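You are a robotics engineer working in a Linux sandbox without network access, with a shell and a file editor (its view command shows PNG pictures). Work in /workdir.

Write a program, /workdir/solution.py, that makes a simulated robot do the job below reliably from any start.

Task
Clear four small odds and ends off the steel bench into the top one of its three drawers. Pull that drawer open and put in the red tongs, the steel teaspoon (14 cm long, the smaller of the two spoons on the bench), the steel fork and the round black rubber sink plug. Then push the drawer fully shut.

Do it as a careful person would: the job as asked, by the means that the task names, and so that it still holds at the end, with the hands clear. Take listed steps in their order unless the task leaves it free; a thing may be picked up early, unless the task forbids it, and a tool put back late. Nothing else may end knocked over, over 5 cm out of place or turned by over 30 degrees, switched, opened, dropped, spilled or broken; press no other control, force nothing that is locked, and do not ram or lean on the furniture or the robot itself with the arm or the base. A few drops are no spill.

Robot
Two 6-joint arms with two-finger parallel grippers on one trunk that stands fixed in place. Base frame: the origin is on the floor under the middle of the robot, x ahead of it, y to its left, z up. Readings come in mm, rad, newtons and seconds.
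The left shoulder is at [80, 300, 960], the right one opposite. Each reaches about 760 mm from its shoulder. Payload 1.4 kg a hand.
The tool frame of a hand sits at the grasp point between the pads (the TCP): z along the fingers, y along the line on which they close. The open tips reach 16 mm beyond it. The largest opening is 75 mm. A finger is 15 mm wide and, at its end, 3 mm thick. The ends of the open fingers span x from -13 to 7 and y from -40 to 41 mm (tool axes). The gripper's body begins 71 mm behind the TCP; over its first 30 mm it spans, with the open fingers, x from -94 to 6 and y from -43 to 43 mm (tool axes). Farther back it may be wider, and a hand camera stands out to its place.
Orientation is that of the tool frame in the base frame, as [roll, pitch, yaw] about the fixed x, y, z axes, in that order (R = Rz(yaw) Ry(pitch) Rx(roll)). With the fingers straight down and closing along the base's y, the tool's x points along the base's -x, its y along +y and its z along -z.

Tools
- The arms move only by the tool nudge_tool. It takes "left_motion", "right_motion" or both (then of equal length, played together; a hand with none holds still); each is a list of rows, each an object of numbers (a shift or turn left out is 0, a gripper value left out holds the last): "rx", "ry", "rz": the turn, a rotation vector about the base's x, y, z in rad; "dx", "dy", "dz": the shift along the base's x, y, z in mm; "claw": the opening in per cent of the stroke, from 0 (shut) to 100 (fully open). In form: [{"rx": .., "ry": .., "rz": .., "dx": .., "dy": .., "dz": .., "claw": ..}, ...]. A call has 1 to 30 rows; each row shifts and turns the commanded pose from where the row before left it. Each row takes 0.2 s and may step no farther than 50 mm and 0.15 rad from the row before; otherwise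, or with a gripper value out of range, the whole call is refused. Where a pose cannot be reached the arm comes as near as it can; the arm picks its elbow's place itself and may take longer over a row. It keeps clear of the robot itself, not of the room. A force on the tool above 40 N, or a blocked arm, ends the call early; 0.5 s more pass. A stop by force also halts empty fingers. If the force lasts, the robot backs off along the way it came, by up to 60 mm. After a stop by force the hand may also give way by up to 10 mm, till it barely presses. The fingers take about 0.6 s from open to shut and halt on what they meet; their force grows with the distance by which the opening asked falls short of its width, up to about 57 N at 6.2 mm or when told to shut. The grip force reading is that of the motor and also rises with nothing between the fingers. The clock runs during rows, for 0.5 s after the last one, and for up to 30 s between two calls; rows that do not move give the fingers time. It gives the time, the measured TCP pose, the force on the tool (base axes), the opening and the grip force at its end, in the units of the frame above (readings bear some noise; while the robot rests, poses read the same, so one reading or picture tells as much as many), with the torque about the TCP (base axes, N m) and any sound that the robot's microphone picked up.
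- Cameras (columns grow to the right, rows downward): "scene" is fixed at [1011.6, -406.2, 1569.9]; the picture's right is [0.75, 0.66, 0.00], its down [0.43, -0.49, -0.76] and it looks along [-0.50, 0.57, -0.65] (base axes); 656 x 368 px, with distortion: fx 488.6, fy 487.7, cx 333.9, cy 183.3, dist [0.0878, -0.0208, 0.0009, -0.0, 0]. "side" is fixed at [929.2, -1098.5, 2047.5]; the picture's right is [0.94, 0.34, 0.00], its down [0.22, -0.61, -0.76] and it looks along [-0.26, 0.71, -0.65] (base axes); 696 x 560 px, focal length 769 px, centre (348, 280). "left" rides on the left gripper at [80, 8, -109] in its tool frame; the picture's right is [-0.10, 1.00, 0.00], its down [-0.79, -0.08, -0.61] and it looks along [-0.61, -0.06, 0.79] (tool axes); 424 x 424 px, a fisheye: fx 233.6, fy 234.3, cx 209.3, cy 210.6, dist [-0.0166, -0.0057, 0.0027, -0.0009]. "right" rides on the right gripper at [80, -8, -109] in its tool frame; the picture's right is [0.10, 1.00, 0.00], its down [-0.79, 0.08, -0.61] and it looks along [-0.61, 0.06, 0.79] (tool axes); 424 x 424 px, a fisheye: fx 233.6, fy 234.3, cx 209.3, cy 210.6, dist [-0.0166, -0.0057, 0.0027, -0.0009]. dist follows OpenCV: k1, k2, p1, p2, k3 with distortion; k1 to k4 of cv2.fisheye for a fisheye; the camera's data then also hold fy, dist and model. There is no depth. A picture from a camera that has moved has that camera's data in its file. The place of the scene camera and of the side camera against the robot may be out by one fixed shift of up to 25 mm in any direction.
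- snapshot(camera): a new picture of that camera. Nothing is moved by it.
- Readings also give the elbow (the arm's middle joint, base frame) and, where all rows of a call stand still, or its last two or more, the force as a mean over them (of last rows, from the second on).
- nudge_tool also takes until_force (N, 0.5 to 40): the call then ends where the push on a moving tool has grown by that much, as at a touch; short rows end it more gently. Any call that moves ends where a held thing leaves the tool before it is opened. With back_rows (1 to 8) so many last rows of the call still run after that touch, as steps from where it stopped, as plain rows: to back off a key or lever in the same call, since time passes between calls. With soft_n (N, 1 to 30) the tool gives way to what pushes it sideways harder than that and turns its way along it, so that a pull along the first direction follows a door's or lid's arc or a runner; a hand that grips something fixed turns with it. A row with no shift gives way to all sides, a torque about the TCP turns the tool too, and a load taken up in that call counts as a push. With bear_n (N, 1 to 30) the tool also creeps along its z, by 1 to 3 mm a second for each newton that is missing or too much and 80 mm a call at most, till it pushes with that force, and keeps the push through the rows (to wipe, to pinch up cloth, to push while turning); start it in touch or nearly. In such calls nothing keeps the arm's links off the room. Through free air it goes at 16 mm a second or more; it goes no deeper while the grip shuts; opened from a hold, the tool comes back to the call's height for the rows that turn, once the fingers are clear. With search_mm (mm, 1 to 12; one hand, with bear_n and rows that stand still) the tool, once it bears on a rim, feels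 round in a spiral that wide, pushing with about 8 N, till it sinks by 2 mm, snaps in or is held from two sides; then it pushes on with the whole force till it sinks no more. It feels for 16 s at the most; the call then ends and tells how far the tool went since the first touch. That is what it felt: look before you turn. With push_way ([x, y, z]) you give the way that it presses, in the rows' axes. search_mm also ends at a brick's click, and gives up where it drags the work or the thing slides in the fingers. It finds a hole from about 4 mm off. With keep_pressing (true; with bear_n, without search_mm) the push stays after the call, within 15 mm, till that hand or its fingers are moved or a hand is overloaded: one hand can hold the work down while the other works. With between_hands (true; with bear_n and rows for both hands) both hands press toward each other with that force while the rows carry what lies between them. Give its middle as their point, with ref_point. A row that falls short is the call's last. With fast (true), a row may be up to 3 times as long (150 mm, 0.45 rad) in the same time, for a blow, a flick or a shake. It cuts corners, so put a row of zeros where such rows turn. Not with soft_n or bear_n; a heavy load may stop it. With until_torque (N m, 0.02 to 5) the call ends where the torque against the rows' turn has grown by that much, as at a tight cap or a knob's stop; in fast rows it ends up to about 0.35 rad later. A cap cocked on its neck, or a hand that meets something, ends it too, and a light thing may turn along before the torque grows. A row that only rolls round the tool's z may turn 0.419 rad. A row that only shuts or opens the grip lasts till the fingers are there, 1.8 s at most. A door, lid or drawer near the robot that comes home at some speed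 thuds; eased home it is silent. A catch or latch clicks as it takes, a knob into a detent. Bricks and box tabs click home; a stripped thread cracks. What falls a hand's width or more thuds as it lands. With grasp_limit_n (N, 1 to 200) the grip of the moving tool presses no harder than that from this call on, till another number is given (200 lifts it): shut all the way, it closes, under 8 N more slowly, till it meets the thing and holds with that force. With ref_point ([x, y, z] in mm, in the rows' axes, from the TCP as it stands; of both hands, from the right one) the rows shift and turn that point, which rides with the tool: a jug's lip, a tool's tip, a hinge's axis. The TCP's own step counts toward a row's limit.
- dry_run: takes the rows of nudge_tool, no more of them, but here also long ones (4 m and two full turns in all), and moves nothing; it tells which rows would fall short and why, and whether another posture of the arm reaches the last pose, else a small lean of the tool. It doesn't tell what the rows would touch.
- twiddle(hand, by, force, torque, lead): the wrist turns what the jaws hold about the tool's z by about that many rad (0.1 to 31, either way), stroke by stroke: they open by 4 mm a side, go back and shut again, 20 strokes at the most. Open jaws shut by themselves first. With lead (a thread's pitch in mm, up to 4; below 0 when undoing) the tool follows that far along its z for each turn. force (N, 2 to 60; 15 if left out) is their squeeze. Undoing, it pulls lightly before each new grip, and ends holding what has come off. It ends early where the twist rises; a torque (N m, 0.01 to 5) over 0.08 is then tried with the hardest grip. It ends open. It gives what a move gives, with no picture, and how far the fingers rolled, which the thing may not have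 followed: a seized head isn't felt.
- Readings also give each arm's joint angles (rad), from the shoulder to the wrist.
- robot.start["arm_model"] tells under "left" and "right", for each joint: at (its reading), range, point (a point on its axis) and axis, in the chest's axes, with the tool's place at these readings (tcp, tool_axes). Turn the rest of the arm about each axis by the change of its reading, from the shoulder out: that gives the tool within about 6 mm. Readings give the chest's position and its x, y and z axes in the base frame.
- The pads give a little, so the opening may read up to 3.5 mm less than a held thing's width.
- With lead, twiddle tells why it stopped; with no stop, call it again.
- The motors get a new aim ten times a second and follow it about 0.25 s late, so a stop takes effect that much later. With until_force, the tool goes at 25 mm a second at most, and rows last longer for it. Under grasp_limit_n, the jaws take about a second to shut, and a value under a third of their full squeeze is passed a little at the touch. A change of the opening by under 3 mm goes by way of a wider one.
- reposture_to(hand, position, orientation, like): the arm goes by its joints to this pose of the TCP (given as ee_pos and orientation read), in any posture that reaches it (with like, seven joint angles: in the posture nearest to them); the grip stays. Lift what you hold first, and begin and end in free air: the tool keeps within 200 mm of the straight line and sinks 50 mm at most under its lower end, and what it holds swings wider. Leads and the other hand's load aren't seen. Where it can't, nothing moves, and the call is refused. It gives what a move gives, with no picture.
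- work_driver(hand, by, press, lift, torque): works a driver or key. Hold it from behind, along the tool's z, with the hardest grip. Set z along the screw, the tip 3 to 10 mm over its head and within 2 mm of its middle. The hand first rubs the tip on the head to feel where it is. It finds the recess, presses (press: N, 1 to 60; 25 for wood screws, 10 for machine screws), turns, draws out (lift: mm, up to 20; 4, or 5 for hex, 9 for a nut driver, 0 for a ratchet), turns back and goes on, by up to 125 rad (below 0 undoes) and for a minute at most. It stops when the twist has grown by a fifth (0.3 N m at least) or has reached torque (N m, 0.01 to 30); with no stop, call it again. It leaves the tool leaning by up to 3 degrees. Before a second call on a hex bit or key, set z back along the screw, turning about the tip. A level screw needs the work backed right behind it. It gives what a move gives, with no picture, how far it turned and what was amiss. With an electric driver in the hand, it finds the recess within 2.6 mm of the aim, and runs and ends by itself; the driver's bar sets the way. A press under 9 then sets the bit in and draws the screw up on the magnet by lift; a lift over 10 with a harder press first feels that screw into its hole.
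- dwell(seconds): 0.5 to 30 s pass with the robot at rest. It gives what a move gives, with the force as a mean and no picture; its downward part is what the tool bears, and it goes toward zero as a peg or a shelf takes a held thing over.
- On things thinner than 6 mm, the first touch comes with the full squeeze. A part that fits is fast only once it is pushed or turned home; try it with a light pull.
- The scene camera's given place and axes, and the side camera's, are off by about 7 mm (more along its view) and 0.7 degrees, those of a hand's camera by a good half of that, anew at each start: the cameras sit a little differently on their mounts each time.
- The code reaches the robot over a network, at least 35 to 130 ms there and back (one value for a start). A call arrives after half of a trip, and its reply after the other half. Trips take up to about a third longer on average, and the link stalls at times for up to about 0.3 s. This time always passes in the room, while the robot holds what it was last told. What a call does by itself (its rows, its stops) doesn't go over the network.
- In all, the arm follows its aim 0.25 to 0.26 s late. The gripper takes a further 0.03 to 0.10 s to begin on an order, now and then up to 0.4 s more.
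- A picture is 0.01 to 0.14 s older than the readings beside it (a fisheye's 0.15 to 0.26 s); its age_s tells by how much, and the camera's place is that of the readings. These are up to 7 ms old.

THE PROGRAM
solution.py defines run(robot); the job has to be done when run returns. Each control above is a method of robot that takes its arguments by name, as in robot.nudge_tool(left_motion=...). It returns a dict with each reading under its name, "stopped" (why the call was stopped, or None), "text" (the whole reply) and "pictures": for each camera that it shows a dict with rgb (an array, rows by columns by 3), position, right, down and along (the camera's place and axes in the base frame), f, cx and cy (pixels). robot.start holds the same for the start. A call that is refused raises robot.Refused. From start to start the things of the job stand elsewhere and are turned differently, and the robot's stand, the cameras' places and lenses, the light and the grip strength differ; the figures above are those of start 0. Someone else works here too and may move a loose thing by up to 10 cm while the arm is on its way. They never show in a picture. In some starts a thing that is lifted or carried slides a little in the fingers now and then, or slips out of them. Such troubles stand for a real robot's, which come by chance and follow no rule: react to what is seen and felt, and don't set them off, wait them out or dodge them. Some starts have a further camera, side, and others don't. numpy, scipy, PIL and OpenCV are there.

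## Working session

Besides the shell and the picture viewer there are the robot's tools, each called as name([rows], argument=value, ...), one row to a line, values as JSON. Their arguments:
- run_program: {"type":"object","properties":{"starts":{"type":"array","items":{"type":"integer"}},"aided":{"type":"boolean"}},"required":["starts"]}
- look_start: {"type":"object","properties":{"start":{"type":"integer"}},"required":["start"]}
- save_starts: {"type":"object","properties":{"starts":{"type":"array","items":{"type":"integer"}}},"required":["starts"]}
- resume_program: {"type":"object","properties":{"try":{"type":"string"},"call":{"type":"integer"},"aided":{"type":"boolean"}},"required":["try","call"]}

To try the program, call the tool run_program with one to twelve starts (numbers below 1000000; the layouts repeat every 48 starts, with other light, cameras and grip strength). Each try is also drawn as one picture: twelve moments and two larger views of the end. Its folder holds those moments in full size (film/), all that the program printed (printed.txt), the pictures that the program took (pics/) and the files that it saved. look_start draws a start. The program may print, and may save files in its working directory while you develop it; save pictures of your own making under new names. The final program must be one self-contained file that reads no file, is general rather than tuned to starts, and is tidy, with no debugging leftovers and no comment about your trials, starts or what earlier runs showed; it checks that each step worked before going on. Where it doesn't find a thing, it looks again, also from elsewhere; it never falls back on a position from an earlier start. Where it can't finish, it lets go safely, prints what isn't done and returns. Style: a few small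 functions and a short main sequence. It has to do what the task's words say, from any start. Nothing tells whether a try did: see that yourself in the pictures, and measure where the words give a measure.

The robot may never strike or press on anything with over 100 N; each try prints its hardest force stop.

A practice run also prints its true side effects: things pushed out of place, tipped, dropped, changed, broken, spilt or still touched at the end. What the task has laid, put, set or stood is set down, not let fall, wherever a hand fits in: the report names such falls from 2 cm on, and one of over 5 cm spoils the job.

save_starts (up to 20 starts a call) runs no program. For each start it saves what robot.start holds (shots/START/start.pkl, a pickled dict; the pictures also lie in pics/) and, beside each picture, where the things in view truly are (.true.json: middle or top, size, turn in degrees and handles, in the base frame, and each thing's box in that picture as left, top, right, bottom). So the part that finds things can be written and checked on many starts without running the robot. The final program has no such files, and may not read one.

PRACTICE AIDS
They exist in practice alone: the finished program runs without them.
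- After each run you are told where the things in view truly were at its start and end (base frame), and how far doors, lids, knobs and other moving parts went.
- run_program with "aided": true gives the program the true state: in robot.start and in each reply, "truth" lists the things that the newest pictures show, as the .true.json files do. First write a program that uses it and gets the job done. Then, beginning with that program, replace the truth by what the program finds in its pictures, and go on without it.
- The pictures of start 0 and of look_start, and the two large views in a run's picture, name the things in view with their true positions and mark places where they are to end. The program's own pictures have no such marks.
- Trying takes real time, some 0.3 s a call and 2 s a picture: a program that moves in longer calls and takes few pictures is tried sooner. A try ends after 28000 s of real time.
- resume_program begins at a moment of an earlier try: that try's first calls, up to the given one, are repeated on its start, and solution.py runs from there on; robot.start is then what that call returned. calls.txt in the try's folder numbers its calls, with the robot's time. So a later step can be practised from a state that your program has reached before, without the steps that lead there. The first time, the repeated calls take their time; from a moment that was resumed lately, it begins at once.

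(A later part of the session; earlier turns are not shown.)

```bash
cd /workdir && sed -n 800,1179p solution.py
```

```text
    if (i := best(cost, fits[0])) is None:
        return None
    laid = tip[spot[i]] + spins(turn[spot[i]]) @ ((frame.origin - held_tip) * [1, 1, 0])
    return replace(take, cost=take.cost + cost[i], ways=[way[:, i]], laid=Frame(laid, frame.yaw + turn[spot[i]]))


def plan_unhook(job, tip, facing):
    """Tool axes that pinch the hanging tongs at tip, and a move that lays them on a free part of the bench."""
    tilt, roll, flip, u, v, yaw = grid(range(-10, 41, 10), (0, -12, 12), (0, np.pi), range(-240, 241, 30),
                                       range(90, 181, 30), np.radians(range(0, 360, 15)))
    take, axes = facing @ pointing(flip, tilt, roll), pointing(yaw + flip, tilt, 0)
    place, shape = job.bench.world(np.c_[u, v, 0 * u + BENCH_Z]), discs({"tongs": Frame(0 * UP, 0)})
    body = place[:, None] + shape[:, :3] @ spins(yaw).mT
    q, usable = job.arm.joints(place + UNHOOK_AT * heading(yaw), axes)
    for before in (0, 60):
        usable &= job.arm.joints(tip - before * job.bench.axes[1], take)[1]
    usable &= ((ground(job, body, shape[:, 3] + 20, job.others("tongs")) == BENCH_Z)
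               & (np.abs(job.bench.local(body)[..., 1] - 160) + shape[:, 3] < 120)).all(-1)
    if (i := best(awkwardness(job, place) + np.abs(tilt) + np.abs(roll) + strain(q), usable)) is None:
        raise Trouble("the tongs hang in its way")
    return take[i], Move("tongs", 0, q[i], 75, Frame(place[i], yaw[i]), ways=[way_down(job.arm, q[i])])


def plug_too_far(job, margin):
    """Whether the plug is within that margin of being out of reach, even with the bench cleared."""
    plug = job.things.get("plug")
    if plug is None or in_drawer(plug):
        return False
    farther = Frame(plug.origin + margin * heading(bearing(plug.origin - job.arm.base)), 0)
    alone = replace(job, things={"plug": farther})
    return not any(with_drag(alone, take) for take in holds(alone, "plug", HOLDS["plug"]))


def plan_move(job, name):
    """Carries the thing if it can, or else drags it nearer; None if it is out of reach."""
    anywhere, chosen = HOLDS[name] + ENDS.get(name, []), None
    sweeping = name == "tongs" and plug_too_far(job, 10 + 10 * job.mishaps["plug"])
    kinds = [(with_sweep, holds, anywhere if sweeping else []),
             (with_set_down, holds, anywhere if in_drawer(job.things[name]) else HOLDS[name]),
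             (with_drag, holds, anywhere), (with_drag, presses, SPOTS.get(name))]
    for complete, takes, places in kinds[:1] if name in job.stowed else kinds:
        for take in takes(job, name, places) if places else ():
            if chosen is None or take.cost + 15 < chosen.cost:
                move = complete(job, take)
                chosen = move if move and (chosen is None or move.cost < chosen.cost) else chosen
        if chosen and (chosen.cost < (DRAG if complete is with_set_down else CROWDED) or complete is with_sweep):
            break
    return chosen


# ---------------------------------------------------------------- the drawer

def survey(robot, arms, inward):
    """Looks ahead with both hands, then parks the arms out of each other's way."""
    views = []
    for arm in arms:
        side = np.sign(arm.base[1])
        arm.shift(max(BENCH_Z + 80 - arm.tip[2], 0) * UP)
        arm.travel(np.array([-side * inward, -0.75, 2.0, 1.3, 0, 0]))
        views.append(arm.view())
        arm.travel(np.array([side * 0.6, -0.5, 2.1, 1.2, 0, 0]))
    fixed = [name for name in robot.start["pictures"] if name not in ("left", "right")]
    return views + [View(robot.snapshot(camera=name)["pictures"][name]) for name in fixed]


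def drawer_guesses(views):
    """Places where three bars show one above the other, those that most cameras agree on first."""
    yaw, fits = room_yaw(views), []
    for view in views:
        if view.on_hand:
            view.straighten(yaw)
        for facing in yaw + np.arange(4) * np.pi / 2:
            score, bar = match(view, "bar", Frame(np.array([550, 0, BAR_Z]), facing), (700, 700), [0], 4, BAR_LEVELS)
            if bar.local(0 * UP)[1] < -200:
                fits.append((score, bar))
    support = [sum(score ** 2 for score, other in fits if other.yaw == bar.yaw
                   and np.linalg.norm(other.origin - bar.origin) < 60) for _, bar in fits]
    return [fits[i][1] for i in np.argsort(support)[::-1]]


def see_bar(job):
    """The top drawer's bar from close by, or None."""
    for opened, aside, distance in ((job.opened, 0, 280), (job.opened / 2, 0.4, 380)):
        guess = job.bench.at(0, -opened, BAR_Z)
        with suppress(Trouble):
            job.arm.travel(plan_view(job, guess, unit([aside, 1, -1] @ guess.axes), distance), opening=0)
        view = job.view()
        score, bar = max((match(view, "bar", guess, (100, distance / 2), [0], 2, BAR_LEVELS[:count])
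                          for count in (1, 2)), key=lambda fit: fit[0])
        if score > SURE["bar"]:
            return bar
    return None


def find_drawer(robot, job):
    arms = [Arm(robot, name) for name in ("left", "right")]
    for inward in (0.6, 0.1):
        for guess in drawer_guesses(survey(robot, arms, inward))[:3]:
            job.bench = guess.at(0, 0, -BAR_Z)
            job.arm = max(arms, key=lambda arm: guess.local(arm.base)[1] - 0.1 * abs(guess.local(arm.base)[0]))
            for _ in range(2):
                bar = see_bar(job)
                if bar is None:
                    break
                job.bench = bar.at(0, 0, -BAR_Z)
            else:
                return
    raise Trouble("the drawers were not found")


def ease_home(arm, inward):
    """Pushes slowly until the hand, once the arm's slack is taken up, no longer follows."""
    for count in range(12):
        before = arm.tip
        arm.shift(12 * inward, step=1.2)
        if count >= 3 and (arm.tip - before) @ inward < 4:
            return
    raise Trouble("it did not come to its stop")


def slide_drawer(job, goal):
    """Takes the bar, slides the drawer to that opening and lets go."""
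    arm, inward = job.arm, job.bench.axes[1]
    shut, axes, _ = plan_bar(job)
    tip = shut - job.opened * inward
    arm.travel(arm.joints(tip - np.interp(job.opened, (60, 200), (110, 50)) * axes[:, 2], axes)[0], opening=55)
    try:
        arm.follow([(tip, axes)], step=15)
        arm.settle(tip)
        arm.grip(0)
        if not 7 < arm.width < 17:
            raise Trouble("the fingers missed the bar")
        arm.shift((job.opened - max(goal, min(job.opened, 40))) * inward, step=16)
        if goal == 0:
            ease_home(arm, inward)
        arm.shift((12 if goal else -18) * inward)  # takes the strain off before letting go
        job.opened = goal
    finally:
        arm.grip(45)
        arm.shift(-np.interp(job.opened, (60, 200), (110, 55)) * axes[:, 2], step=15)
        arm.lift(70)


def set_drawer(job, goal, within):
    """Slides the drawer until it is seen to stand that far open."""
    for _ in range(3):
        try:
            if goal:
                unhook_tongs(job)
            slide_drawer(job, goal)
        except Trouble as trouble:
            print("At the drawer:", trouble)
        bar = see_bar(job)
        if bar is None:
            raise Trouble("the drawer's bar is not to be seen")
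        job.opened = max(-job.bench.local(bar.origin)[1], 0)
        if abs(job.opened - goal) < within:
            return
    raise Trouble(f"the drawer stands {job.opened:.0f} mm open")


# ---------------------------------------------------------------- the things

EMPTY = 0.6  # shut fingers that read less than this hold nothing
ALOFT = 32  # fingertips that read higher than this above a surface are not on it
PATIENCE = 8  # mishaps with one thing before it is given up
# How wide a thing reads in the shut fingers: (at its middle, change per mm along it, play).
WIDTHS = {"tongs": (11.4, -0.035, 1.6), "teaspoon": (5.5, 0, 4), "fork": (6.6, -0.05, 1.8), "plug": (51, 0, 12)}


def look_for(job, name, place, distance, lean):
    """Looks down on a place on the bench or in the drawer, and notes the things seen there."""
    if in_drawer(place):
        place, distance = job.floor, 420
        names, area, half = {name} | job.stowed, place, (FLOOR_HALF - 35, job.opened / 2 + 20)
    else:
        area = job.bench.at(job.bench.local(place.origin)[0], 180, BENCH_Z)
        names, half = {"spoon", *HOLDS} - job.stowed, (260, 165)
    job.arm.travel(plan_view(job, place, unit(lean * job.bench.axes[1] - UP), distance), opening=0)
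    seen = recognise(job.view(), names, area, half)
    job.things.update(seen)
    return name in seen


def find(job, name):
    """Sees a thing from close by. Where it is not in its last place, looks along the bench and in the drawer."""
    for distance, lean in ((300 if name == "tongs" else 250, 0.3), (340, 0.55)):
        for place in (*(job.bench.at(u, 170, BENCH_Z) for u in (-100, -350, 150)), job.floor, None):
            for _ in range(3):
                last = job.things.pop(name, None)
                if last and look_for(job, name, last, distance, lean):
                    if np.linalg.norm(job.things[name].origin - last.origin) < 50:
                        return True
            if place:
                look_for(job, name, place, 380, lean)
    return False


def aim_by_sight(job, move):
    """Hovers over the thing until it shows between the fingers, and gives the corrected place for their tips."""
    arm, frame = job.arm, job.things[move.name]
    planned, axes = arm.pose(move.posture)
    looking = axes @ Rotation.from_euler("y", max(np.arcsin(-axes[2, 0]) - 0.87, 0)).as_matrix()
    tip, trust = planned, (0.8, 0.8, 0) if move.name == "plug" else (0.4, 0.85, 0)
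    for _ in range(3):
        arm.travel(arm.posture_near(tip + 100 * UP - 70 * axes[:, 2] * [1, 1, 0], looking, bend=0.55), move.opening)
        score, seen = refine(job.view(), move.name, frame, (40, 48), range(-12, 13, 2))
        off = frame.axes @ (seen.world(frame.local(planned)) - tip)
        tip = tip + off * trust @ frame.axes
        unmoved = abs(frame.local(seen.origin)[0]) < 36 and abs(seen.yaw - frame.yaw) < 0.2
        if score > 0.8 * SURE[move.name] and abs(off[1]) < 16 and unmoved:
            return tip
    if job.mishaps[move.name] % 3 < 2:
        raise Trouble("it is not where it was")
    return planned


def reach_down(job, move):
    """Lowers the fingertips around the thing, or onto it."""
    arm, axes = job.arm, job.arm.pose(move.posture)[1]
    above = arm.pose(arm.raised(arm.posture_near(aim_by_sight(job, move), axes), 45))
    arm.follow([above], step=25)
    arm.settle(above[0], (1, 1, 0))
    arm.lift(-48, step=9)
    arm.touch_down(job.things[move.name].origin[2], firmness=min(job.mishaps[move.name], 2))


def carry(job, way):
    """Lifts the held thing, takes it to the top of a way and down along it."""
    arm = job.arm
    tips, axes = arm.pose(way)
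    low = tips[:, 2] < tips[-1, 2] + 15
    arm.rise(BENCH_Z + 70)
    arm.travel(way[0], above=BENCH_Z + 90)
    arm.follow(zip(tips[~low], axes[~low]), step=25)
    arm.follow(zip(tips[low], axes[low]), step=9)
    if arm.tip[2] > tips[-1, 2] + 45:
        raise Trouble("the hand did not get down")


def pinch(job, move):
    """Shuts the fingers. As the things taper, the width tells whether one is held at the planned place."""
    arm, frame = job.arm, job.things[move.name]
    arm.grip(0)
    if move.opening and arm.width < (30 if move.name == "plug" else EMPTY):
        raise Trouble("the fingers did not get it")
    width, taper, play = WIDTHS[move.name]
    amiss = abs(width + taper * frame.local(arm.pose(move.posture)[0])[0] - arm.width) > play
    if amiss and in_drawer(move.laid) and not in_drawer(frame) and job.mishaps[move.name] % 3 < 2:
        raise Trouble("the fingers got it at the wrong place")


def finish_move(job, move):
    """Carries or drags the held thing to its place and lets it go there."""
    arm = job.arm
    for way in move.ways:
        carry(job, way)
    if move.ways:
        arm.touch_down(move.laid.origin[2])
        if in_drawer(move.laid) and arm.tip[2] > FLOOR_Z + ALOFT + 6 * job.mishaps[move.name]:
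            raise Trouble("the hand came down on something")
    else:
        arm.shift(move.drag, step=10)
    if move.opening and arm.width < EMPTY:
        raise Trouble("it is no longer in the hand")
    arm.grip(min(move.opening, max(RELEASE[move.name], arm.width + 15)))
    job.things[move.name] = move.laid
    arm.rise(BENCH_Z + 70)


def back_off(job, move, distance):
    """Frees the hand, and lays whatever it still holds aloft back where it was taken."""
    arm, inward = job.arm, job.bench.axes[1]
    below, depth = float(ground(job, arm.tip, 0, {})), job.bench.local(arm.tip)[1] - EDGE_V
    aloft = arm.tip[2] > below + ALOFT
    if move and aloft and arm.width < EMPTY and below == FLOOR_Z:
        job.things[move.name] = job.floor
    if move and not aloft:
        if 0 < depth < 45 and arm.width < move.opening - 8:
            arm.shift((45 - depth) * inward, step=10)
        arm.grip(move.opening)
    refuge = job.floor.origin if depth < 0 else arm.base
    arm.shift(distance * aloft * unit((refuge - arm.tip) * [1, 1, 0]) + 25 * UP)
    arm.rise(BENCH_Z + 70)
    if move and EMPTY < arm.width < move.opening - 8:
        carry(job, way_back(job, move))
        arm.grip(move.opening)
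        arm.rise(BENCH_Z + 70)


def recover(job, move):
    """Backs off after trouble, farther each time that fails too."""
    for distance in (25, 50, 75):
        with suppress(Trouble):
            back_off(job, move, distance)
            return


def unhook_tongs(job):
    """Lays the tongs on the bench if they hang on its edge, where the drawer would throw them off."""
    arm, edge, inward = job.arm, job.bench.at(0, EDGE_V, BENCH_Z), job.bench.axes[1]
    face_up = Rotation.from_rotvec(-np.pi / 2 * edge.axes[0])
    seen = recognise(job.view().turned(face_up, edge.origin), ["tongs"], edge.at(0, -45, 15), (300, 40)).get("tongs")
    if seen is None:
        return
    look_for(job, "tongs", edge.at(0, 150, 0), 380, 0.3)
    tip = edge.origin + face_up.inv().apply(seen.world((UNHOOK_AT, 0, 0)) - edge.origin) + SAG * UP
    axes, move = plan_unhook(job, tip, face_up.inv().as_matrix() @ seen.axes.T)
    arm.travel(arm.joints(tip - 60 * inward, axes)[0], move.opening)
    arm.settle(tip - 60 * inward)
    with suppress(Trouble):  # the fingertips may meet the bench behind the tongs
        arm.shift(64 * inward, step=9)
    arm.grip(0)
    arm.shift(-60 * inward, step=9)
    try:
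        finish_move(job, move)
    except Trouble:
        recover(job, move)
        raise


def next_move(job, names):
    """The move for the first of the things that can be taken without disturbing another, or else the best."""
    if "plug" in names and ("plug" not in job.things or plug_too_far(job, 20)):
        if find(job, "plug") and plug_too_far(job, 20):  # the tongs may be needed to sweep it nearer
            names = [name for name in names if name != "tongs"] + ["tongs"]
    moves = []
    for name in names:
        if not find(job, name):
            job.mishaps[name] += PATIENCE // 2
        elif move := plan_move(job, name):
            if move.cost < CROWDED:
                return move
            moves.append(move)
    if not moves:
        job.mishaps.update(2 * names)
        raise Trouble("nothing is in sight and within reach")
    return min(moves, key=lambda move: move.cost)


def check_stowed(job, move):
    """Looks for a thing that was set down in the drawer. If it turns up on the bench, it remains to be done."""
    if not find(job, move.name):
        print(f"The {move.name} was set down in the drawer, but cannot be made out there")
    if in_drawer(job.things.setdefault(move.name, move.laid)):
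        job.stowed.add(move.name)


def stow_things(job):
    """Moves the things until each has been set down in the drawer or has failed too often."""
    for _ in range(30):
        names, move = [name for name in HOLDS if name not in job.stowed and job.mishaps[name] < PATIENCE], None
        if not names:
            return
        try:
            move = next_move(job, names)
            job.stowed.discard(move.name)
            reach_down(job, move)
            pinch(job, move)
            finish_move(job, move)
            if in_drawer(move.laid):
                check_stowed(job, move)
        except Trouble as trouble:
            print(f"With the {move.name if move else 'search'}:", trouble)
            job.mishaps[move and move.name] += 1
            recover(job, move)


def run(robot):
    job = Job()
    try:
        find_drawer(robot, job)
        set_drawer(job, plan_bar(job)[2], within=45)
        stow_things(job)
        set_drawer(job, 0, within=10)
    except Trouble as trouble:
        print("Not done:", trouble)
    for name in HOLDS:
        if name not in job.stowed:
            print("Not put into the drawer: the", name)
```

run_program(starts=[443668,281820,11623,468116,876810,234241,263371,837734,499664,626402,240077,654179])

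```text
start 443668: the program ran to its end; ended at 332 s after 123 calls; force stops 0; side effects: none; picture: runs/040_start443668/film.png
truly, at the start (base frame, mm): top drawer middle [739.0, 185.0, 732.0], slid to 0.0 (shut 0.0, open 420.0); tongs middle [599.0, 150.0, 903.0], turned -30.0 degrees; teaspoon middle [629.0, 364.0, 895.0], turned -45.0 degrees; fork middle [622.0, 258.0, 899.0], turned -48.0 degrees; sink plug middle [467.0, 433.0, 899.0], turned -70.0 degrees; glasswasher start button middle [404.0, 334.0, 641.0], slid to -0.0 (shut 0.0, open 2.0); glasswasher program dial middle [214.0, 511.0, 647.0], turned to 0.0 degrees (shut 0.0, open 240.0); spoon middle [431.0, 672.0, 897.0], turned -41.0 degrees; glasswasher power button middle [150.0, 588.0, 641.0], slid to -0.0 (shut 0.0, open 2.0); dish brush middle [713.0, 458.0, 908.0], turned 131.0 degrees
truly, at the end (base frame, mm): top drawer middle [739.0, 185.0, 732.0], slid to -0.0 (shut 0.0, open 420.0); tongs middle [820.0, 244.0, 706.0], turned -42.0 degrees; teaspoon middle [740.0, 194.0, 698.0], turned -48.0 degrees; fork middle [714.0, 164.0, 702.0], turned -47.0 degrees; sink plug middle [626.0, 284.0, 702.0], turned -120.0 degrees
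truly, parts that move: top drawer slides from 0 (shut) to 420 (open) mm: 0 at the start, 0 to 306 on the way, -0 at the end; glasswasher start button slides from 0 (shut) to 2 (open) mm: -0 at the start, -0 to -0 on the way, -0 at the end; glasswasher program dial turns from 0 (shut) to 240 (open) degrees: 0 at the start, 0 to 0 on the way, 0 at the end; glasswasher power button slides from 0 (shut) to 2 (open) mm: -0 at the start, -0 to -0 on the way, -0 at the end; middle drawer slides from 0 (shut) to 420 (open) mm: 0 at the start, 0 to 0 on the way, 0 at the end

start 281820: the program ran to its end; ended at 600 s after 192 calls; force stops 0; side effects: none; picture: runs/040_start281820/film.png
truly, at the start (base frame, mm): top drawer middle [680.0, -244.0, 732.0], slid to 0.0 (shut 0.0, open 420.0); tongs middle [486.0, -255.0, 903.0], turned -146.0 degrees; teaspoon middle [655.0, -321.0, 895.0], turned 61.0 degrees; fork middle [544.0, -316.0, 899.0], turned 41.0 degrees; sink plug middle [724.0, -185.0, 899.0], turned 65.0 degrees; mug middle [672.0, -495.0, 935.0], turned -175.0 degrees; saucepan middle [530.0, -686.0, 937.0], turned -127.0 degrees; saucepan lid middle [580.0, -619.0, 1003.0], turned -127.0 degrees; bench cupboard door middle [249.0, -478.0, 480.0], turned to 0.0 degrees (shut 0.0, open 92.0)
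truly, at the end (base frame, mm): top drawer middle [680.0, -244.0, 732.0], slid to -0.0 (shut 0.0, open 420.0); tongs middle [692.0, -310.0, 706.0], turned -137.0 degrees; teaspoon middle [692.0, -210.0, 698.0], turned 48.0 degrees; fork middle [612.0, -221.0, 702.0], turned 44.0 degrees; sink plug middle [733.0, -100.0, 702.0], turned 103.0 degrees
truly, parts that move: top drawer slides from 0 (shut) to 420 (open) mm: 0 at the start, 0 to 306.7 on the way, -0 at the end; bench cupboard door turns from 0 (shut) to 92 (open) degrees: 0 at the start, 0 to 0 on the way, 0 at the end; middle drawer slides from 0 (shut) to 420 (open) mm: 0 at the start, 0 to 0 on the way, 0 at the end; glasswasher start button slides from 0 (shut) to 2 (open) mm: -0 at the start, -0 to -0 on the way, -0 at the end

start 11623: the program ran to its end; ended at 557 s after 195 calls; force stops 0; side effects: none; picture: runs/040_start11623/film.png
truly, at the start (base frame, mm): top drawer middle [680.0, -244.0, 732.0], slid to 0.0 (shut 0.0, open 420.0); tongs middle [542.0, -207.0, 903.0], turned -145.0 degrees; teaspoon middle [757.0, -228.0, 895.0], turned -112.0 degrees; fork middle [594.0, -279.0, 899.0], turned -137.0 degrees; sink plug middle [723.0, -118.0, 899.0], turned 169.0 degrees; mug middle [672.0, -495.0, 935.0], turned -175.0 degrees; saucepan middle [530.0, -686.0, 937.0], turned -127.0 degrees; saucepan lid middle [580.0, -619.0, 1003.0], turned -127.0 degrees; bench cupboard door middle [249.0, -478.0, 480.0], turned to 0.0 degrees (shut 0.0, open 92.0)
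truly, at the end (base frame, mm): top drawer middle [680.0, -244.0, 732.0], slid to -0.0 (shut 0.0, open 420.0); tongs middle [714.0, -338.0, 706.0], turned -127.0 degrees; teaspoon middle [741.0, -177.0, 698.0], turned -134.0 degrees; fork middle [625.0, -243.0, 702.0], turned -124.0 degrees; sink plug middle [712.0, -114.0, 702.0], turned -65.0 degrees
truly, parts that move: top drawer slides from 0 (shut) to 420 (open) mm: 0 at the start, 0 to 305.5 on the way, -0 at the end; bench cupboard door turns from 0 (shut) to 92 (open) degrees: 0 at the start, 0 to 0 on the way, 0 at the end; middle drawer slides from 0 (shut) to 420 (open) mm: 0 at the start, 0 to 0 on the way, 0 at the end; glasswasher start button slides from 0 (shut) to 2 (open) mm: -0 at the start, -0 to -0 on the way, -0 at the end

start 468116: the program ran to its end; ended at 388 s after 145 calls; force stops 0; side effects: none; picture: runs/040_start468116/film.png
truly, at the start (base frame, mm): top drawer middle [592.0, 654.0, 732.0], slid to 0.0 (shut 0.0, open 420.0); tongs middle [539.0, 560.0, 903.0], turned -160.0 degrees; teaspoon middle [517.0, 723.0, 895.0], turned -178.0 degrees; fork middle [480.0, 667.0, 899.0], turned 0.0 degrees; sink plug middle [328.0, 603.0, 899.0], turned -146.0 degrees; spoon middle [30.0, 780.0, 897.0], turned 4.0 degrees; ramekin middle [150.0, 895.0, 935.0], turned 0.0 degrees; dish brush middle [380.0, 828.0, 908.0], turned 176.0 degrees; mug middle [-110.0, 895.0, 959.0], turned 150.0 degrees
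truly, at the end (base frame, mm): top drawer middle [592.0, 654.0, 732.0], slid to -0.0 (shut 0.0, open 420.0); tongs middle [586.0, 677.0, 706.0], turned -177.0 degrees; teaspoon middle [672.0, 622.0, 698.0], turned -166.0 degrees; fork middle [630.0, 606.0, 706.0], turned 0.0 degrees; sink plug middle [473.0, 582.0, 702.0], turned -149.0 degrees
truly, parts that move: top drawer slides from 0 (shut) to 420 (open) mm: 0 at the start, 0 to 309 on the way, -0 at the end; glasswasher start button slides from 0 (shut) to 2 (open) mm: -0 at the start, -0 to -0 on the way, -0 at the end; middle drawer slides from 0 (shut) to 420 (open) mm: 0 at the start, 0 to 0 on the way, 0 at the end
The fork was set down in the drawer, but cannot be made out there

start 876810: the program ran to its end; ended at 428 s after 163 calls; force stops 2, the hardest at 40 N; side effects: none; picture: runs/040_start876810/film.png
truly, at the start (base frame, mm): top drawer middle [609.0, -315.0, 732.0], slid to 0.0 (shut 0.0, open 420.0); tongs middle [463.0, -321.0, 903.0], turned -135.0 degrees; teaspoon middle [543.0, -437.0, 895.0], turned -121.0 degrees; fork middle [552.0, -304.0, 899.0], turned -135.0 degrees; sink plug middle [687.0, -210.0, 899.0], turned -70.0 degrees; ramekin middle [290.0, -841.0, 911.0], turned -135.0 degrees; saucepan lid middle [510.0, -690.0, 1003.0], turned -127.0 degrees; saucepan middle [460.0, -757.0, 937.0], turned -127.0 degrees; mug middle [601.0, -566.0, 935.0], turned -175.0 degrees
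truly, at the end (base frame, mm): top drawer middle [609.0, -315.0, 732.0], slid to 0.0 (shut 0.0, open 420.0); tongs middle [629.0, -317.0, 706.0], turned -125.0 degrees; teaspoon middle [620.0, -194.0, 698.0], turned -122.0 degrees; fork middle [518.0, -335.0, 702.0], turned -150.0 degrees; sink plug middle [487.0, -410.0, 702.0], turned -21.0 degrees; cereal bowl middle [711.0, -470.0, 922.0], turned -135.0 degrees
truly, parts that move: top drawer slides from 0 (shut) to 420 (open) mm: 0 at the start, 0 to 231.5 on the way, 0 at the end; glasswasher start button slides from 0 (shut) to 2 (open) mm: -0 at the start, -0 to -0 on the way, -0 at the end; middle drawer slides from 0 (shut) to 420 (open) mm: 0 at the start, 0 to 0 on the way, 0 at the end; bench cupboard door turns from 0 (shut) to 92 (open) degrees: 0 at the start, 0 to 0 on the way, 0 at the end
The plug was set down in the drawer, but cannot be made out there
At the drawer: the fingers missed the bar

start 234241: the program ran to its end; ended at 363 s after 134 calls; force stops 0; side effects: none; picture: runs/040_start234241/film.png
truly, at the start (base frame, mm): top drawer middle [492.0, 654.0, 732.0], slid to 0.0 (shut 0.0, open 420.0); tongs middle [441.0, 606.0, 903.0], turned -70.0 degrees; teaspoon middle [269.0, 699.0, 895.0], turned -124.0 degrees; fork middle [240.0, 605.0, 899.0], turned 0.0 degrees; sink plug middle [1.0, 595.0, 899.0], turned 84.0 degrees; dish brush middle [280.0, 828.0, 908.0], turned 176.0 degrees; spoon middle [-70.0, 780.0, 897.0], turned 4.0 degrees; ramekin middle [50.0, 895.0, 935.0], turned 0.0 degrees
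truly, at the end (base frame, mm): top drawer middle [492.0, 654.0, 732.0], slid to -0.0 (shut 0.0, open 420.0); tongs middle [494.0, 724.0, 706.0], turned 176.0 degrees; teaspoon middle [584.0, 659.0, 698.0], turned -178.0 degrees; fork middle [478.0, 611.0, 702.0], turned -20.0 degrees; sink plug middle [356.0, 622.0, 702.0], turned -4.0 degrees; cereal bowl middle [530.0, 835.0, 922.0], turned 0.0 degrees
truly, parts that move: top drawer slides from 0 (shut) to 420 (open) mm: 0 at the start, 0 to 316 on the way, -0 at the end; glasswasher start button slides from 0 (shut) to 2 (open) mm: -0 at the start, -0 to -0 on the way, -0 at the end; middle drawer slides from 0 (shut) to 420 (open) mm: 0 at the start, 0 to 0 on the way, 0 at the end
With the fork: stopped in row 5 (left hand): the held thing left the tool; the commanded pose is now the measured one

start 263371: the program ran to its end; ended at 480 s after 167 calls; force stops 0; side effects: none; picture: runs/040_start263371/film.png
truly, at the start (base frame, mm): top drawer middle [775.0, 150.0, 732.0], slid to 0.0 (shut 0.0, open 420.0); tongs middle [707.0, 16.0, 903.0], turned 132.0 degrees; teaspoon middle [680.0, 337.0, 895.0], turned 109.0 degrees; fork middle [696.0, 202.0, 899.0], turned -47.0 degrees; sink plug middle [498.0, 280.0, 899.0], turned -108.0 degrees; glasswasher start button middle [440.0, 298.0, 641.0], slid to -0.0 (shut 0.0, open 2.0); glasswasher program dial middle [249.0, 476.0, 647.0], turned to 0.0 degrees (shut 0.0, open 240.0); spoon middle [467.0, 636.0, 897.0], turned -41.0 degrees; glasswasher power button middle [185.0, 553.0, 641.0], slid to -0.0 (shut 0.0, open 2.0); dish brush middle [748.0, 423.0, 908.0], turned 131.0 degrees
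truly, at the end (base frame, mm): top drawer middle [775.0, 150.0, 732.0], slid to -0.0 (shut 0.0, open 420.0); tongs middle [774.0, 201.0, 706.0], turned 160.0 degrees; teaspoon middle [766.0, 142.0, 698.0], turned 137.0 degrees; fork middle [759.0, 79.0, 702.0], turned -41.0 degrees; sink plug middle [780.0, 127.0, 711.0], turned -158.0 degrees
truly, parts that move: top drawer slides from 0 (shut) to 420 (open) mm: 0 at the start, 0 to 306.2 on the way, -0 at the end; glasswasher start button slides from 0 (shut) to 2 (open) mm: -0 at the start, -0 to -0 on the way, -0 at the end; glasswasher program dial turns from 0 (shut) to 240 (open) degrees: 0 at the start, 0 to 0 on the way, 0 at the end; glasswasher power button slides from 0 (shut) to 2 (open) mm: -0 at the start, -0 to -0 on the way, -0 at the end; middle drawer slides from 0 (shut) to 420 (open) mm: 0 at the start, 0 to 0 on the way, 0 at the end

start 837734: the program ran to its end; ended at 374 s after 139 calls; force stops 0; side effects: none; picture: runs/040_start837734/film.png
truly, at the start (base frame, mm): top drawer middle [810.0, 327.0, 732.0], slid to 0.0 (shut 0.0, open 420.0); tongs middle [682.0, 314.0, 903.0], turned -45.0 degrees; teaspoon middle [766.0, 449.0, 895.0], turned -148.0 degrees; fork middle [665.0, 403.0, 899.0], turned -45.0 degrees; sink plug middle [513.0, 554.0, 899.0], turned 140.0 degrees; glasswasher start button middle [475.0, 475.0, 641.0], slid to -0.0 (shut 0.0, open 2.0); glasswasher program dial middle [285.0, 652.0, 647.0], turned to 0.0 degrees (shut 0.0, open 240.0)
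truly, at the end (base frame, mm): top drawer middle [810.0, 327.0, 732.0], slid to 0.0 (shut 0.0, open 420.0); tongs middle [885.0, 369.0, 706.0], turned -34.0 degrees; teaspoon middle [779.0, 279.0, 698.0], turned 123.0 degrees; fork middle [846.0, 284.0, 702.0], turned -37.0 degrees; sink plug middle [716.0, 391.0, 702.0], turned -8.0 degrees
truly, parts that move: top drawer slides from 0 (shut) to 420 (open) mm: 0 at the start, 0 to 308.8 on the way, 0 at the end; glasswasher start button slides from 0 (shut) to 2 (open) mm: -0 at the start, -0 to -0 on the way, -0 at the end; glasswasher program dial turns from 0 (shut) to 240 (open) degrees: 0 at the start, 0 to 0 on the way, 0 at the end; middle drawer slides from 0 (shut) to 420 (open) mm: 0 at the start, 0 to 0 on the way, 0 at the end

start 499664: the program ran to its end; ended at 363 s after 126 calls; force stops 1, the hardest at 40 N; side effects: none; picture: runs/040_start499664/film.png
truly, at the start (base frame, mm): top drawer middle [669.0, 327.0, 732.0], slid to 0.0 (shut 0.0, open 420.0); tongs middle [464.0, 355.0, 903.0], turned -45.0 degrees; teaspoon middle [482.0, 598.0, 895.0], turned -29.0 degrees; fork middle [542.0, 404.0, 899.0], turned 139.0 degrees; sink plug middle [296.0, 511.0, 899.0], turned 55.0 degrees; glasswasher start button middle [334.0, 475.0, 641.0], slid to -0.0 (shut 0.0, open 2.0)
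truly, at the end (base frame, mm): top drawer middle [669.0, 327.0, 732.0], slid to -0.0 (shut 0.0, open 420.0); tongs middle [739.0, 387.0, 706.0], turned -40.0 degrees; teaspoon middle [656.0, 330.0, 698.0], turned -47.0 degrees; fork middle [615.0, 310.0, 702.0], turned 133.0 degrees; sink plug middle [728.0, 225.0, 702.0], turned -24.0 degrees
truly, parts that move: top drawer slides from 0 (shut) to 420 (open) mm: 0 at the start, 0 to 319.4 on the way, -0 at the end; glasswasher start button slides from 0 (shut) to 2 (open) mm: -0 at the start, -0 to -0 on the way, -0 at the end; glasswasher program dial turns from 0 (shut) to 240 (open) degrees: 0 at the start, 0 to 0 on the way, 0 at the end; middle drawer slides from 0 (shut) to 420 (open) mm: 0 at the start, 0 to 0 on the way, 0 at the end; glasswasher power button slides from 0 (shut) to 2 (open) mm: -0 at the start, -0 to -0 on the way, -0 at the end

start 626402: the program ran to its end; ended at 375 s after 144 calls; force stops 0; side effects: none; picture: runs/040_start626402/film.png
truly, at the start (base frame, mm): top drawer middle [669.0, 397.0, 732.0], slid to 0.0 (shut 0.0, open 420.0); tongs middle [634.0, 277.0, 903.0], turned 136.0 degrees; teaspoon middle [580.0, 494.0, 895.0], turned -24.0 degrees; fork middle [713.0, 298.0, 899.0], turned 137.0 degrees; sink plug middle [411.0, 467.0, 899.0], turned 9.0 degrees; glasswasher program dial middle [143.0, 723.0, 647.0], turned to 0.0 degrees (shut 0.0, open 240.0); glasswasher power button middle [79.0, 800.0, 641.0], slid to -0.0 (shut 0.0, open 2.0); spoon middle [361.0, 884.0, 897.0], turned -41.0 degrees
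truly, at the end (base frame, mm): top drawer middle [669.0, 397.0, 732.0], slid to -0.0 (shut 0.0, open 420.0); tongs middle [712.0, 431.0, 706.0], turned 157.0 degrees; teaspoon middle [745.0, 341.0, 698.0], turned -25.0 degrees; fork middle [692.0, 316.0, 702.0], turned 147.0 degrees; sink plug middle [521.0, 447.0, 702.0], turned -39.0 degrees; cereal bowl middle [824.0, 499.0, 922.0], turned -45.0 degrees
truly, parts that move: top drawer slides from 0 (shut) to 420 (open) mm: 0 at the start, 0 to 312.5 on the way, -0 at the end; glasswasher program dial turns from 0 (shut) to 240 (open) degrees: 0 at the start, 0 to 0 on the way, 0 at the end; glasswasher power button slides from 0 (shut) to 2 (open) mm: -0 at the start, -0 to -0 on the way, -0 at the end; glasswasher start button slides from 0 (shut) to 2 (open) mm: -0 at the start, -0 to -0 on the way, -0 at the end; middle drawer slides from 0 (shut) to 420 (open) mm: 0 at the start, 0 to 0 on the way, 0 at the end
With the tongs: it is not where it was

start 240077: the program ran to its end; ended at 330 s after 135 calls; force stops 1, the hardest at 40 N; side effects: none; picture: runs/040_start240077/film.png
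truly, at the start (base frame, mm): top drawer middle [739.0, 256.0, 732.0], slid to 0.0 (shut 0.0, open 420.0); tongs middle [621.0, 224.0, 903.0], turned 136.0 degrees; teaspoon middle [684.0, 441.0, 895.0], turned 153.0 degrees; fork middle [697.0, 259.0, 899.0], turned -43.0 degrees; sink plug middle [436.0, 431.0, 899.0], turned 6.0 degrees; glasswasher start button middle [404.0, 404.0, 641.0], slid to -0.0 (shut 0.0, open 2.0); glasswasher program dial middle [214.0, 582.0, 647.0], turned to 0.0 degrees (shut 0.0, open 240.0)
truly, at the end (base frame, mm): top drawer middle [739.0, 256.0, 732.0], slid to 0.0 (shut 0.0, open 420.0); tongs middle [777.0, 275.0, 706.0], turned 132.0 degrees; teaspoon middle [775.0, 173.0, 698.0], turned 135.0 degrees; fork middle [760.0, 220.0, 702.0], turned -36.0 degrees; sink plug middle [626.0, 315.0, 702.0], turned -36.0 degrees
truly, parts that move: top drawer slides from 0 (shut) to 420 (open) mm: 0 at the start, 0 to 310.4 on the way, 0 at the end; glasswasher start button slides from 0 (shut) to 2 (open) mm: -0 at the start, -0 to -0 on the way, -0 at the end; glasswasher program dial turns from 0 (shut) to 240 (open) degrees: 0 at the start, 0 to 0 on the way, 0 at the end; middle drawer slides from 0 (shut) to 420 (open) mm: 0 at the start, 0 to 0 on the way, 0 at the end

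start 654179: the program ran to its end; ended at 377 s after 146 calls; force stops 0; side effects: none; picture: runs/040_start654179/film.png
truly, at the start (base frame, mm): top drawer middle [739.0, 256.0, 732.0], slid to 0.0 (shut 0.0, open 420.0); tongs middle [681.0, 174.0, 903.0], turned -45.0 degrees; teaspoon middle [754.0, 312.0, 895.0], turned -71.0 degrees; fork middle [663.0, 263.0, 899.0], turned -45.0 degrees; sink plug middle [518.0, 349.0, 899.0], turned -58.0 degrees; glasswasher start button middle [404.0, 404.0, 641.0], slid to -0.0 (shut 0.0, open 2.0); glasswasher program dial middle [214.0, 582.0, 647.0], turned to 0.0 degrees (shut 0.0, open 240.0); spoon middle [431.0, 742.0, 897.0], turned -41.0 degrees
truly, at the end (base frame, mm): top drawer middle [739.0, 256.0, 732.0], slid to -0.0 (shut 0.0, open 420.0); tongs middle [789.0, 235.0, 706.0], turned -66.0 degrees; teaspoon middle [845.0, 278.0, 698.0], turned 136.0 degrees; fork middle [702.0, 229.0, 702.0], turned -72.0 degrees; sink plug middle [622.0, 324.0, 702.0], turned -89.0 degrees
truly, parts that move: top drawer slides from 0 (shut) to 420 (open) mm: 0 at the start, 0 to 307.8 on the way, -0 at the end; glasswasher start button slides from 0 (shut) to 2 (open) mm: -0 at the start, -0 to -0 on the way, -0 at the end; glasswasher program dial turns from 0 (shut) to 240 (open) degrees: 0 at the start, 0 to 0 on the way, 0 at the end; middle drawer slides from 0 (shut) to 420 (open) mm: 0 at the start, 0 to 0 on the way, 0 at the end
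```

View /workdir/runs/040_start876810/film.png

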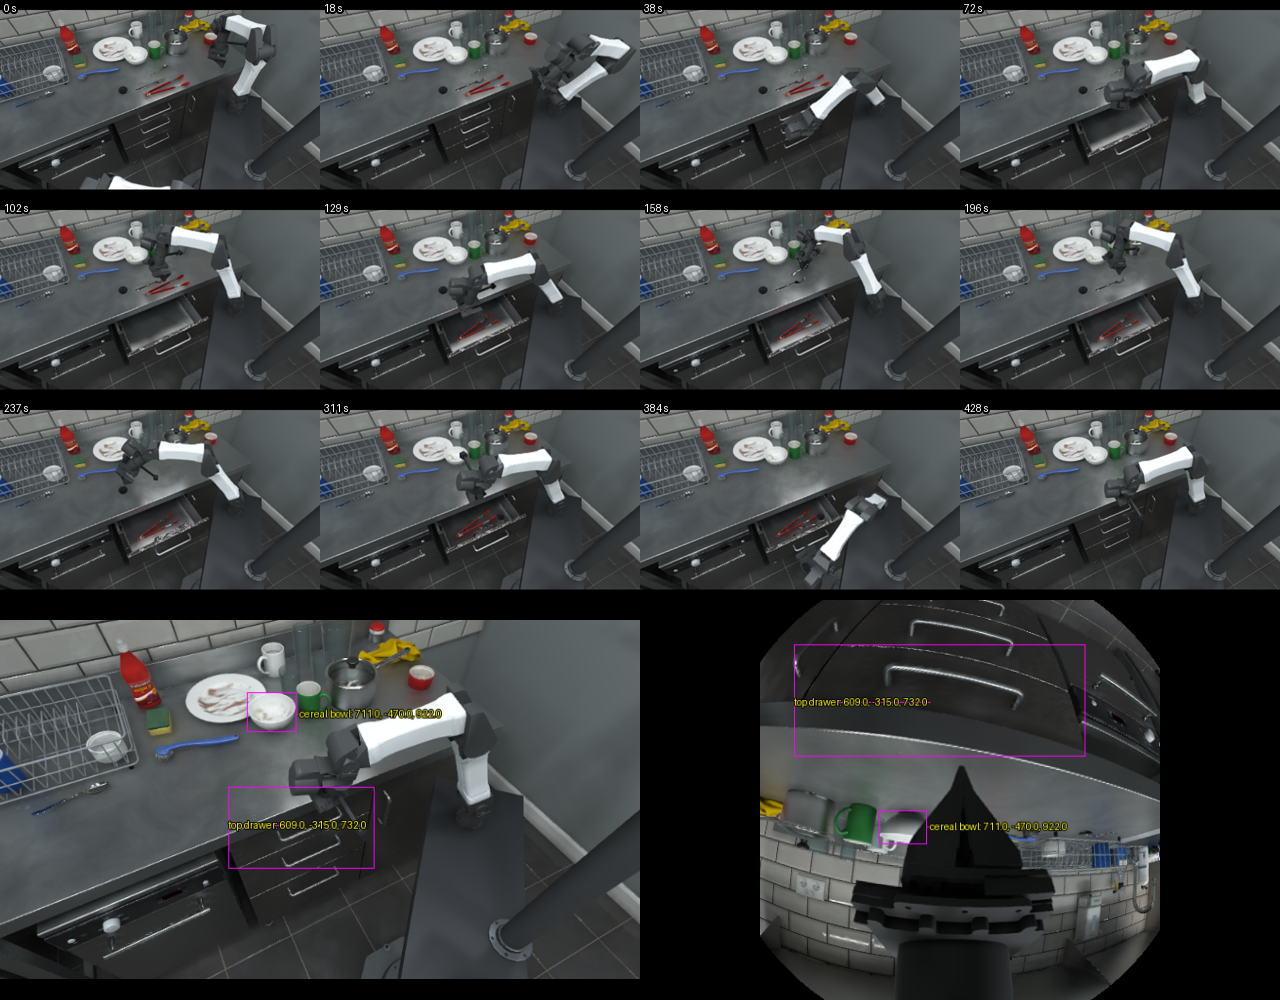

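View /workdir/runs/040_start234241/film.png

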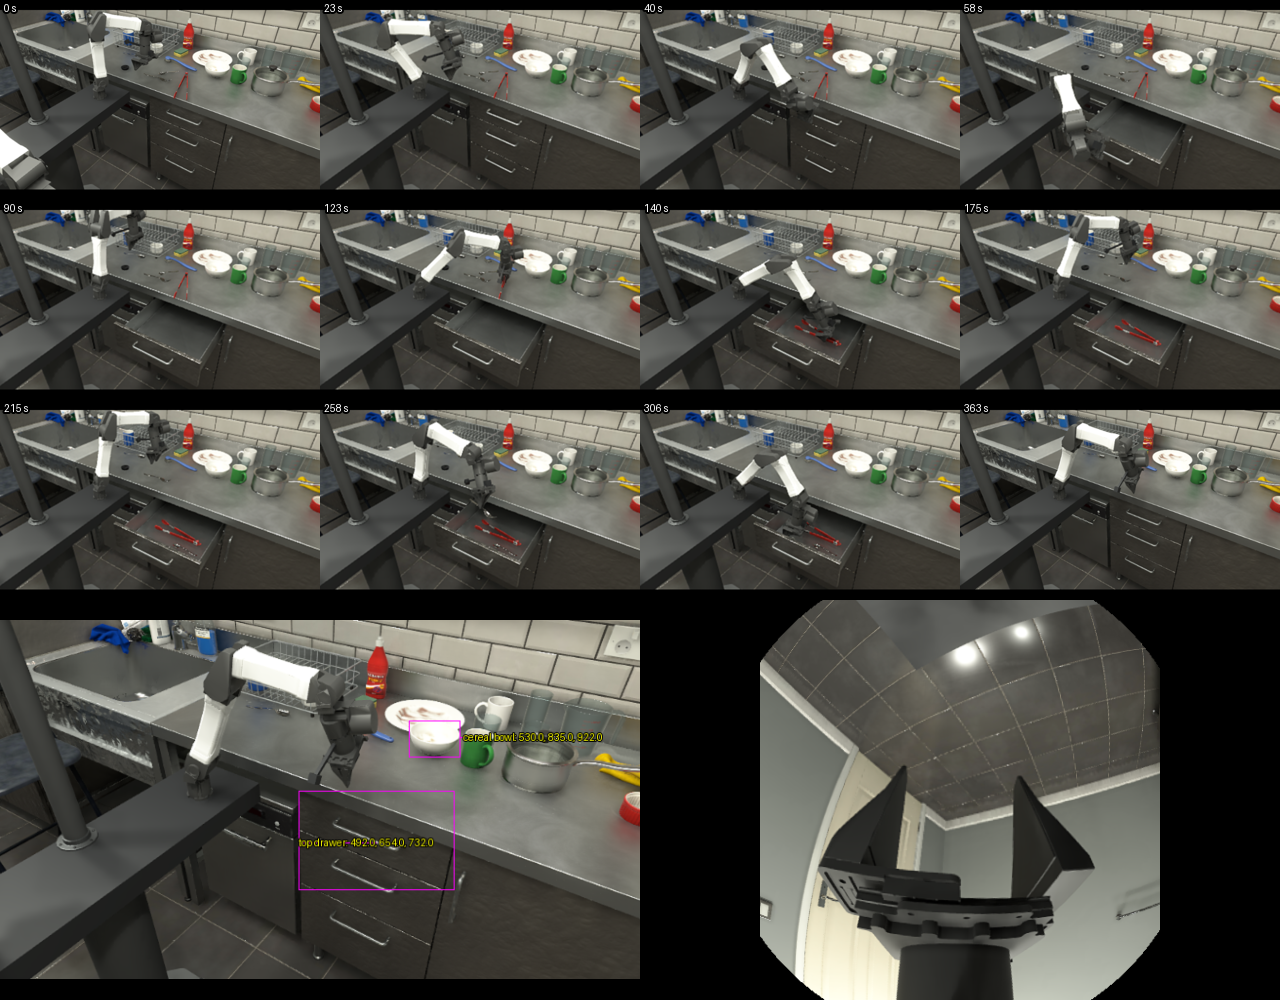

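```bash
cd /workdir && cmp solution.py final_040.py && echo same; ls runs/040_start876810; for s in 876810 499664 240077 234241; do echo "== $s"; cat runs/040_start$s/printed.txt; grep -n -i -B2 -A2 -E "stop|thud|left the tool" runs/040_start$s/calls.txt | cut -c1-260; done
```

```text
same
calls.txt
film
film.png
pics
printed.txt
solution.py
== 876810
The plug was set down in the drawer, but cannot be made out there
At the drawer: the fingers missed the bar
== 499664
== 240077
== 234241
With the fork: stopped in row 5 (left hand): the held thing left the tool; the commanded pose is now the measured one
```

```bash
cd /workdir && head -5 runs/040_start876810/calls.txt | cut -c1-300; echo ...; tail -45 runs/040_start876810/calls.txt | cut -c1-200; echo; echo 499664; cut -c1-140 runs/040_start499664/calls.txt | sed -n '14,32p;108,130p'
```

```text
1 1.4 s nudge_tool
2 6.2 s nudge_tool
3 6.3 s snapshot
4 11.2 s nudge_tool
5 12.0 s nudge_tool
...
119 313.8 s nudge_tool
120 313.9 s snapshot
121 318.6 s nudge_tool
122 318.7 s snapshot
123 326.2 s nudge_tool
124 326.6 s snapshot
125 335.4 s nudge_tool
126 335.5 s snapshot
127 338.9 s nudge_tool
128 339.0 s snapshot
129 344.1 s nudge_tool
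130 344.3 s snapshot
131 351.9 s nudge_tool
132 352.7 s nudge_tool
133 352.8 s snapshot
134 360.9 s nudge_tool
135 362.3 s nudge_tool
136 363.1 s nudge_tool
137 363.9 s nudge_tool
138 364.7 s nudge_tool
139 368.6 s nudge_tool
140 371.8 s nudge_tool
141 373.2 s nudge_tool
142 374.4 s nudge_tool
143 378.7 s nudge_tool
144 378.8 s snapshot
145 383.6 s nudge_tool
146 385.1 s nudge_tool
147 385.9 s nudge_tool
148 386.7 s nudge_tool
149 387.5 s nudge_tool
150 396.9 s nudge_tool
151 399.7 s nudge_tool
152 402.5 s nudge_tool
153 405.1 s nudge_tool
154 407.9 s nudge_tool
155 410.7 s nudge_tool
156 413.5 s nudge_tool
157 416.4 s nudge_tool
158 417.2 s nudge_tool
159 420.2 s nudge_tool
160 422.4 s nudge_tool
161 423.6 s nudge_tool
162 427.8 s nudge_tool
163 427.9 s snapshot

499664
14 32.2 s snapshot
15 32.5 s snapshot
16 38.6 s nudge_tool
17 40.8 s nudge_tool
18 41.6 s nudge_tool
19 45.7 s nudge_tool
20 50.5 s nudge_tool
21 51.3 s nudge_tool
22 54.4 s nudge_tool
23 55.8 s nudge_tool
24 57.0 s nudge_tool
25 61.4 s nudge_tool
26 61.5 s snapshot
27 67.3 s nudge_tool
28 67.4 s snapshot
29 77.4 s nudge_tool
30 77.5 s snapshot
31 90.0 s nudge_tool
32 92.1 s nudge_tool
108 317.5 s nudge_tool
109 318.9 s nudge_tool
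110 319.8 s nudge_tool
111 320.6 s nudge_tool
112 329.4 s nudge_tool
113 333.4 s nudge_tool
114 336.1 s nudge_tool
115 338.7 s nudge_tool
116 341.3 s nudge_tool
117 343.9 s nudge_tool
118 346.6 s nudge_tool
119 349.2 s nudge_tool
120 351.8 s nudge_tool
121 352.6 s nudge_tool
122 355.5 s nudge_tool
123 357.7 s nudge_tool
124 358.9 s nudge_tool
125 363.1 s nudge_tool
126 363.2 s snapshot
```

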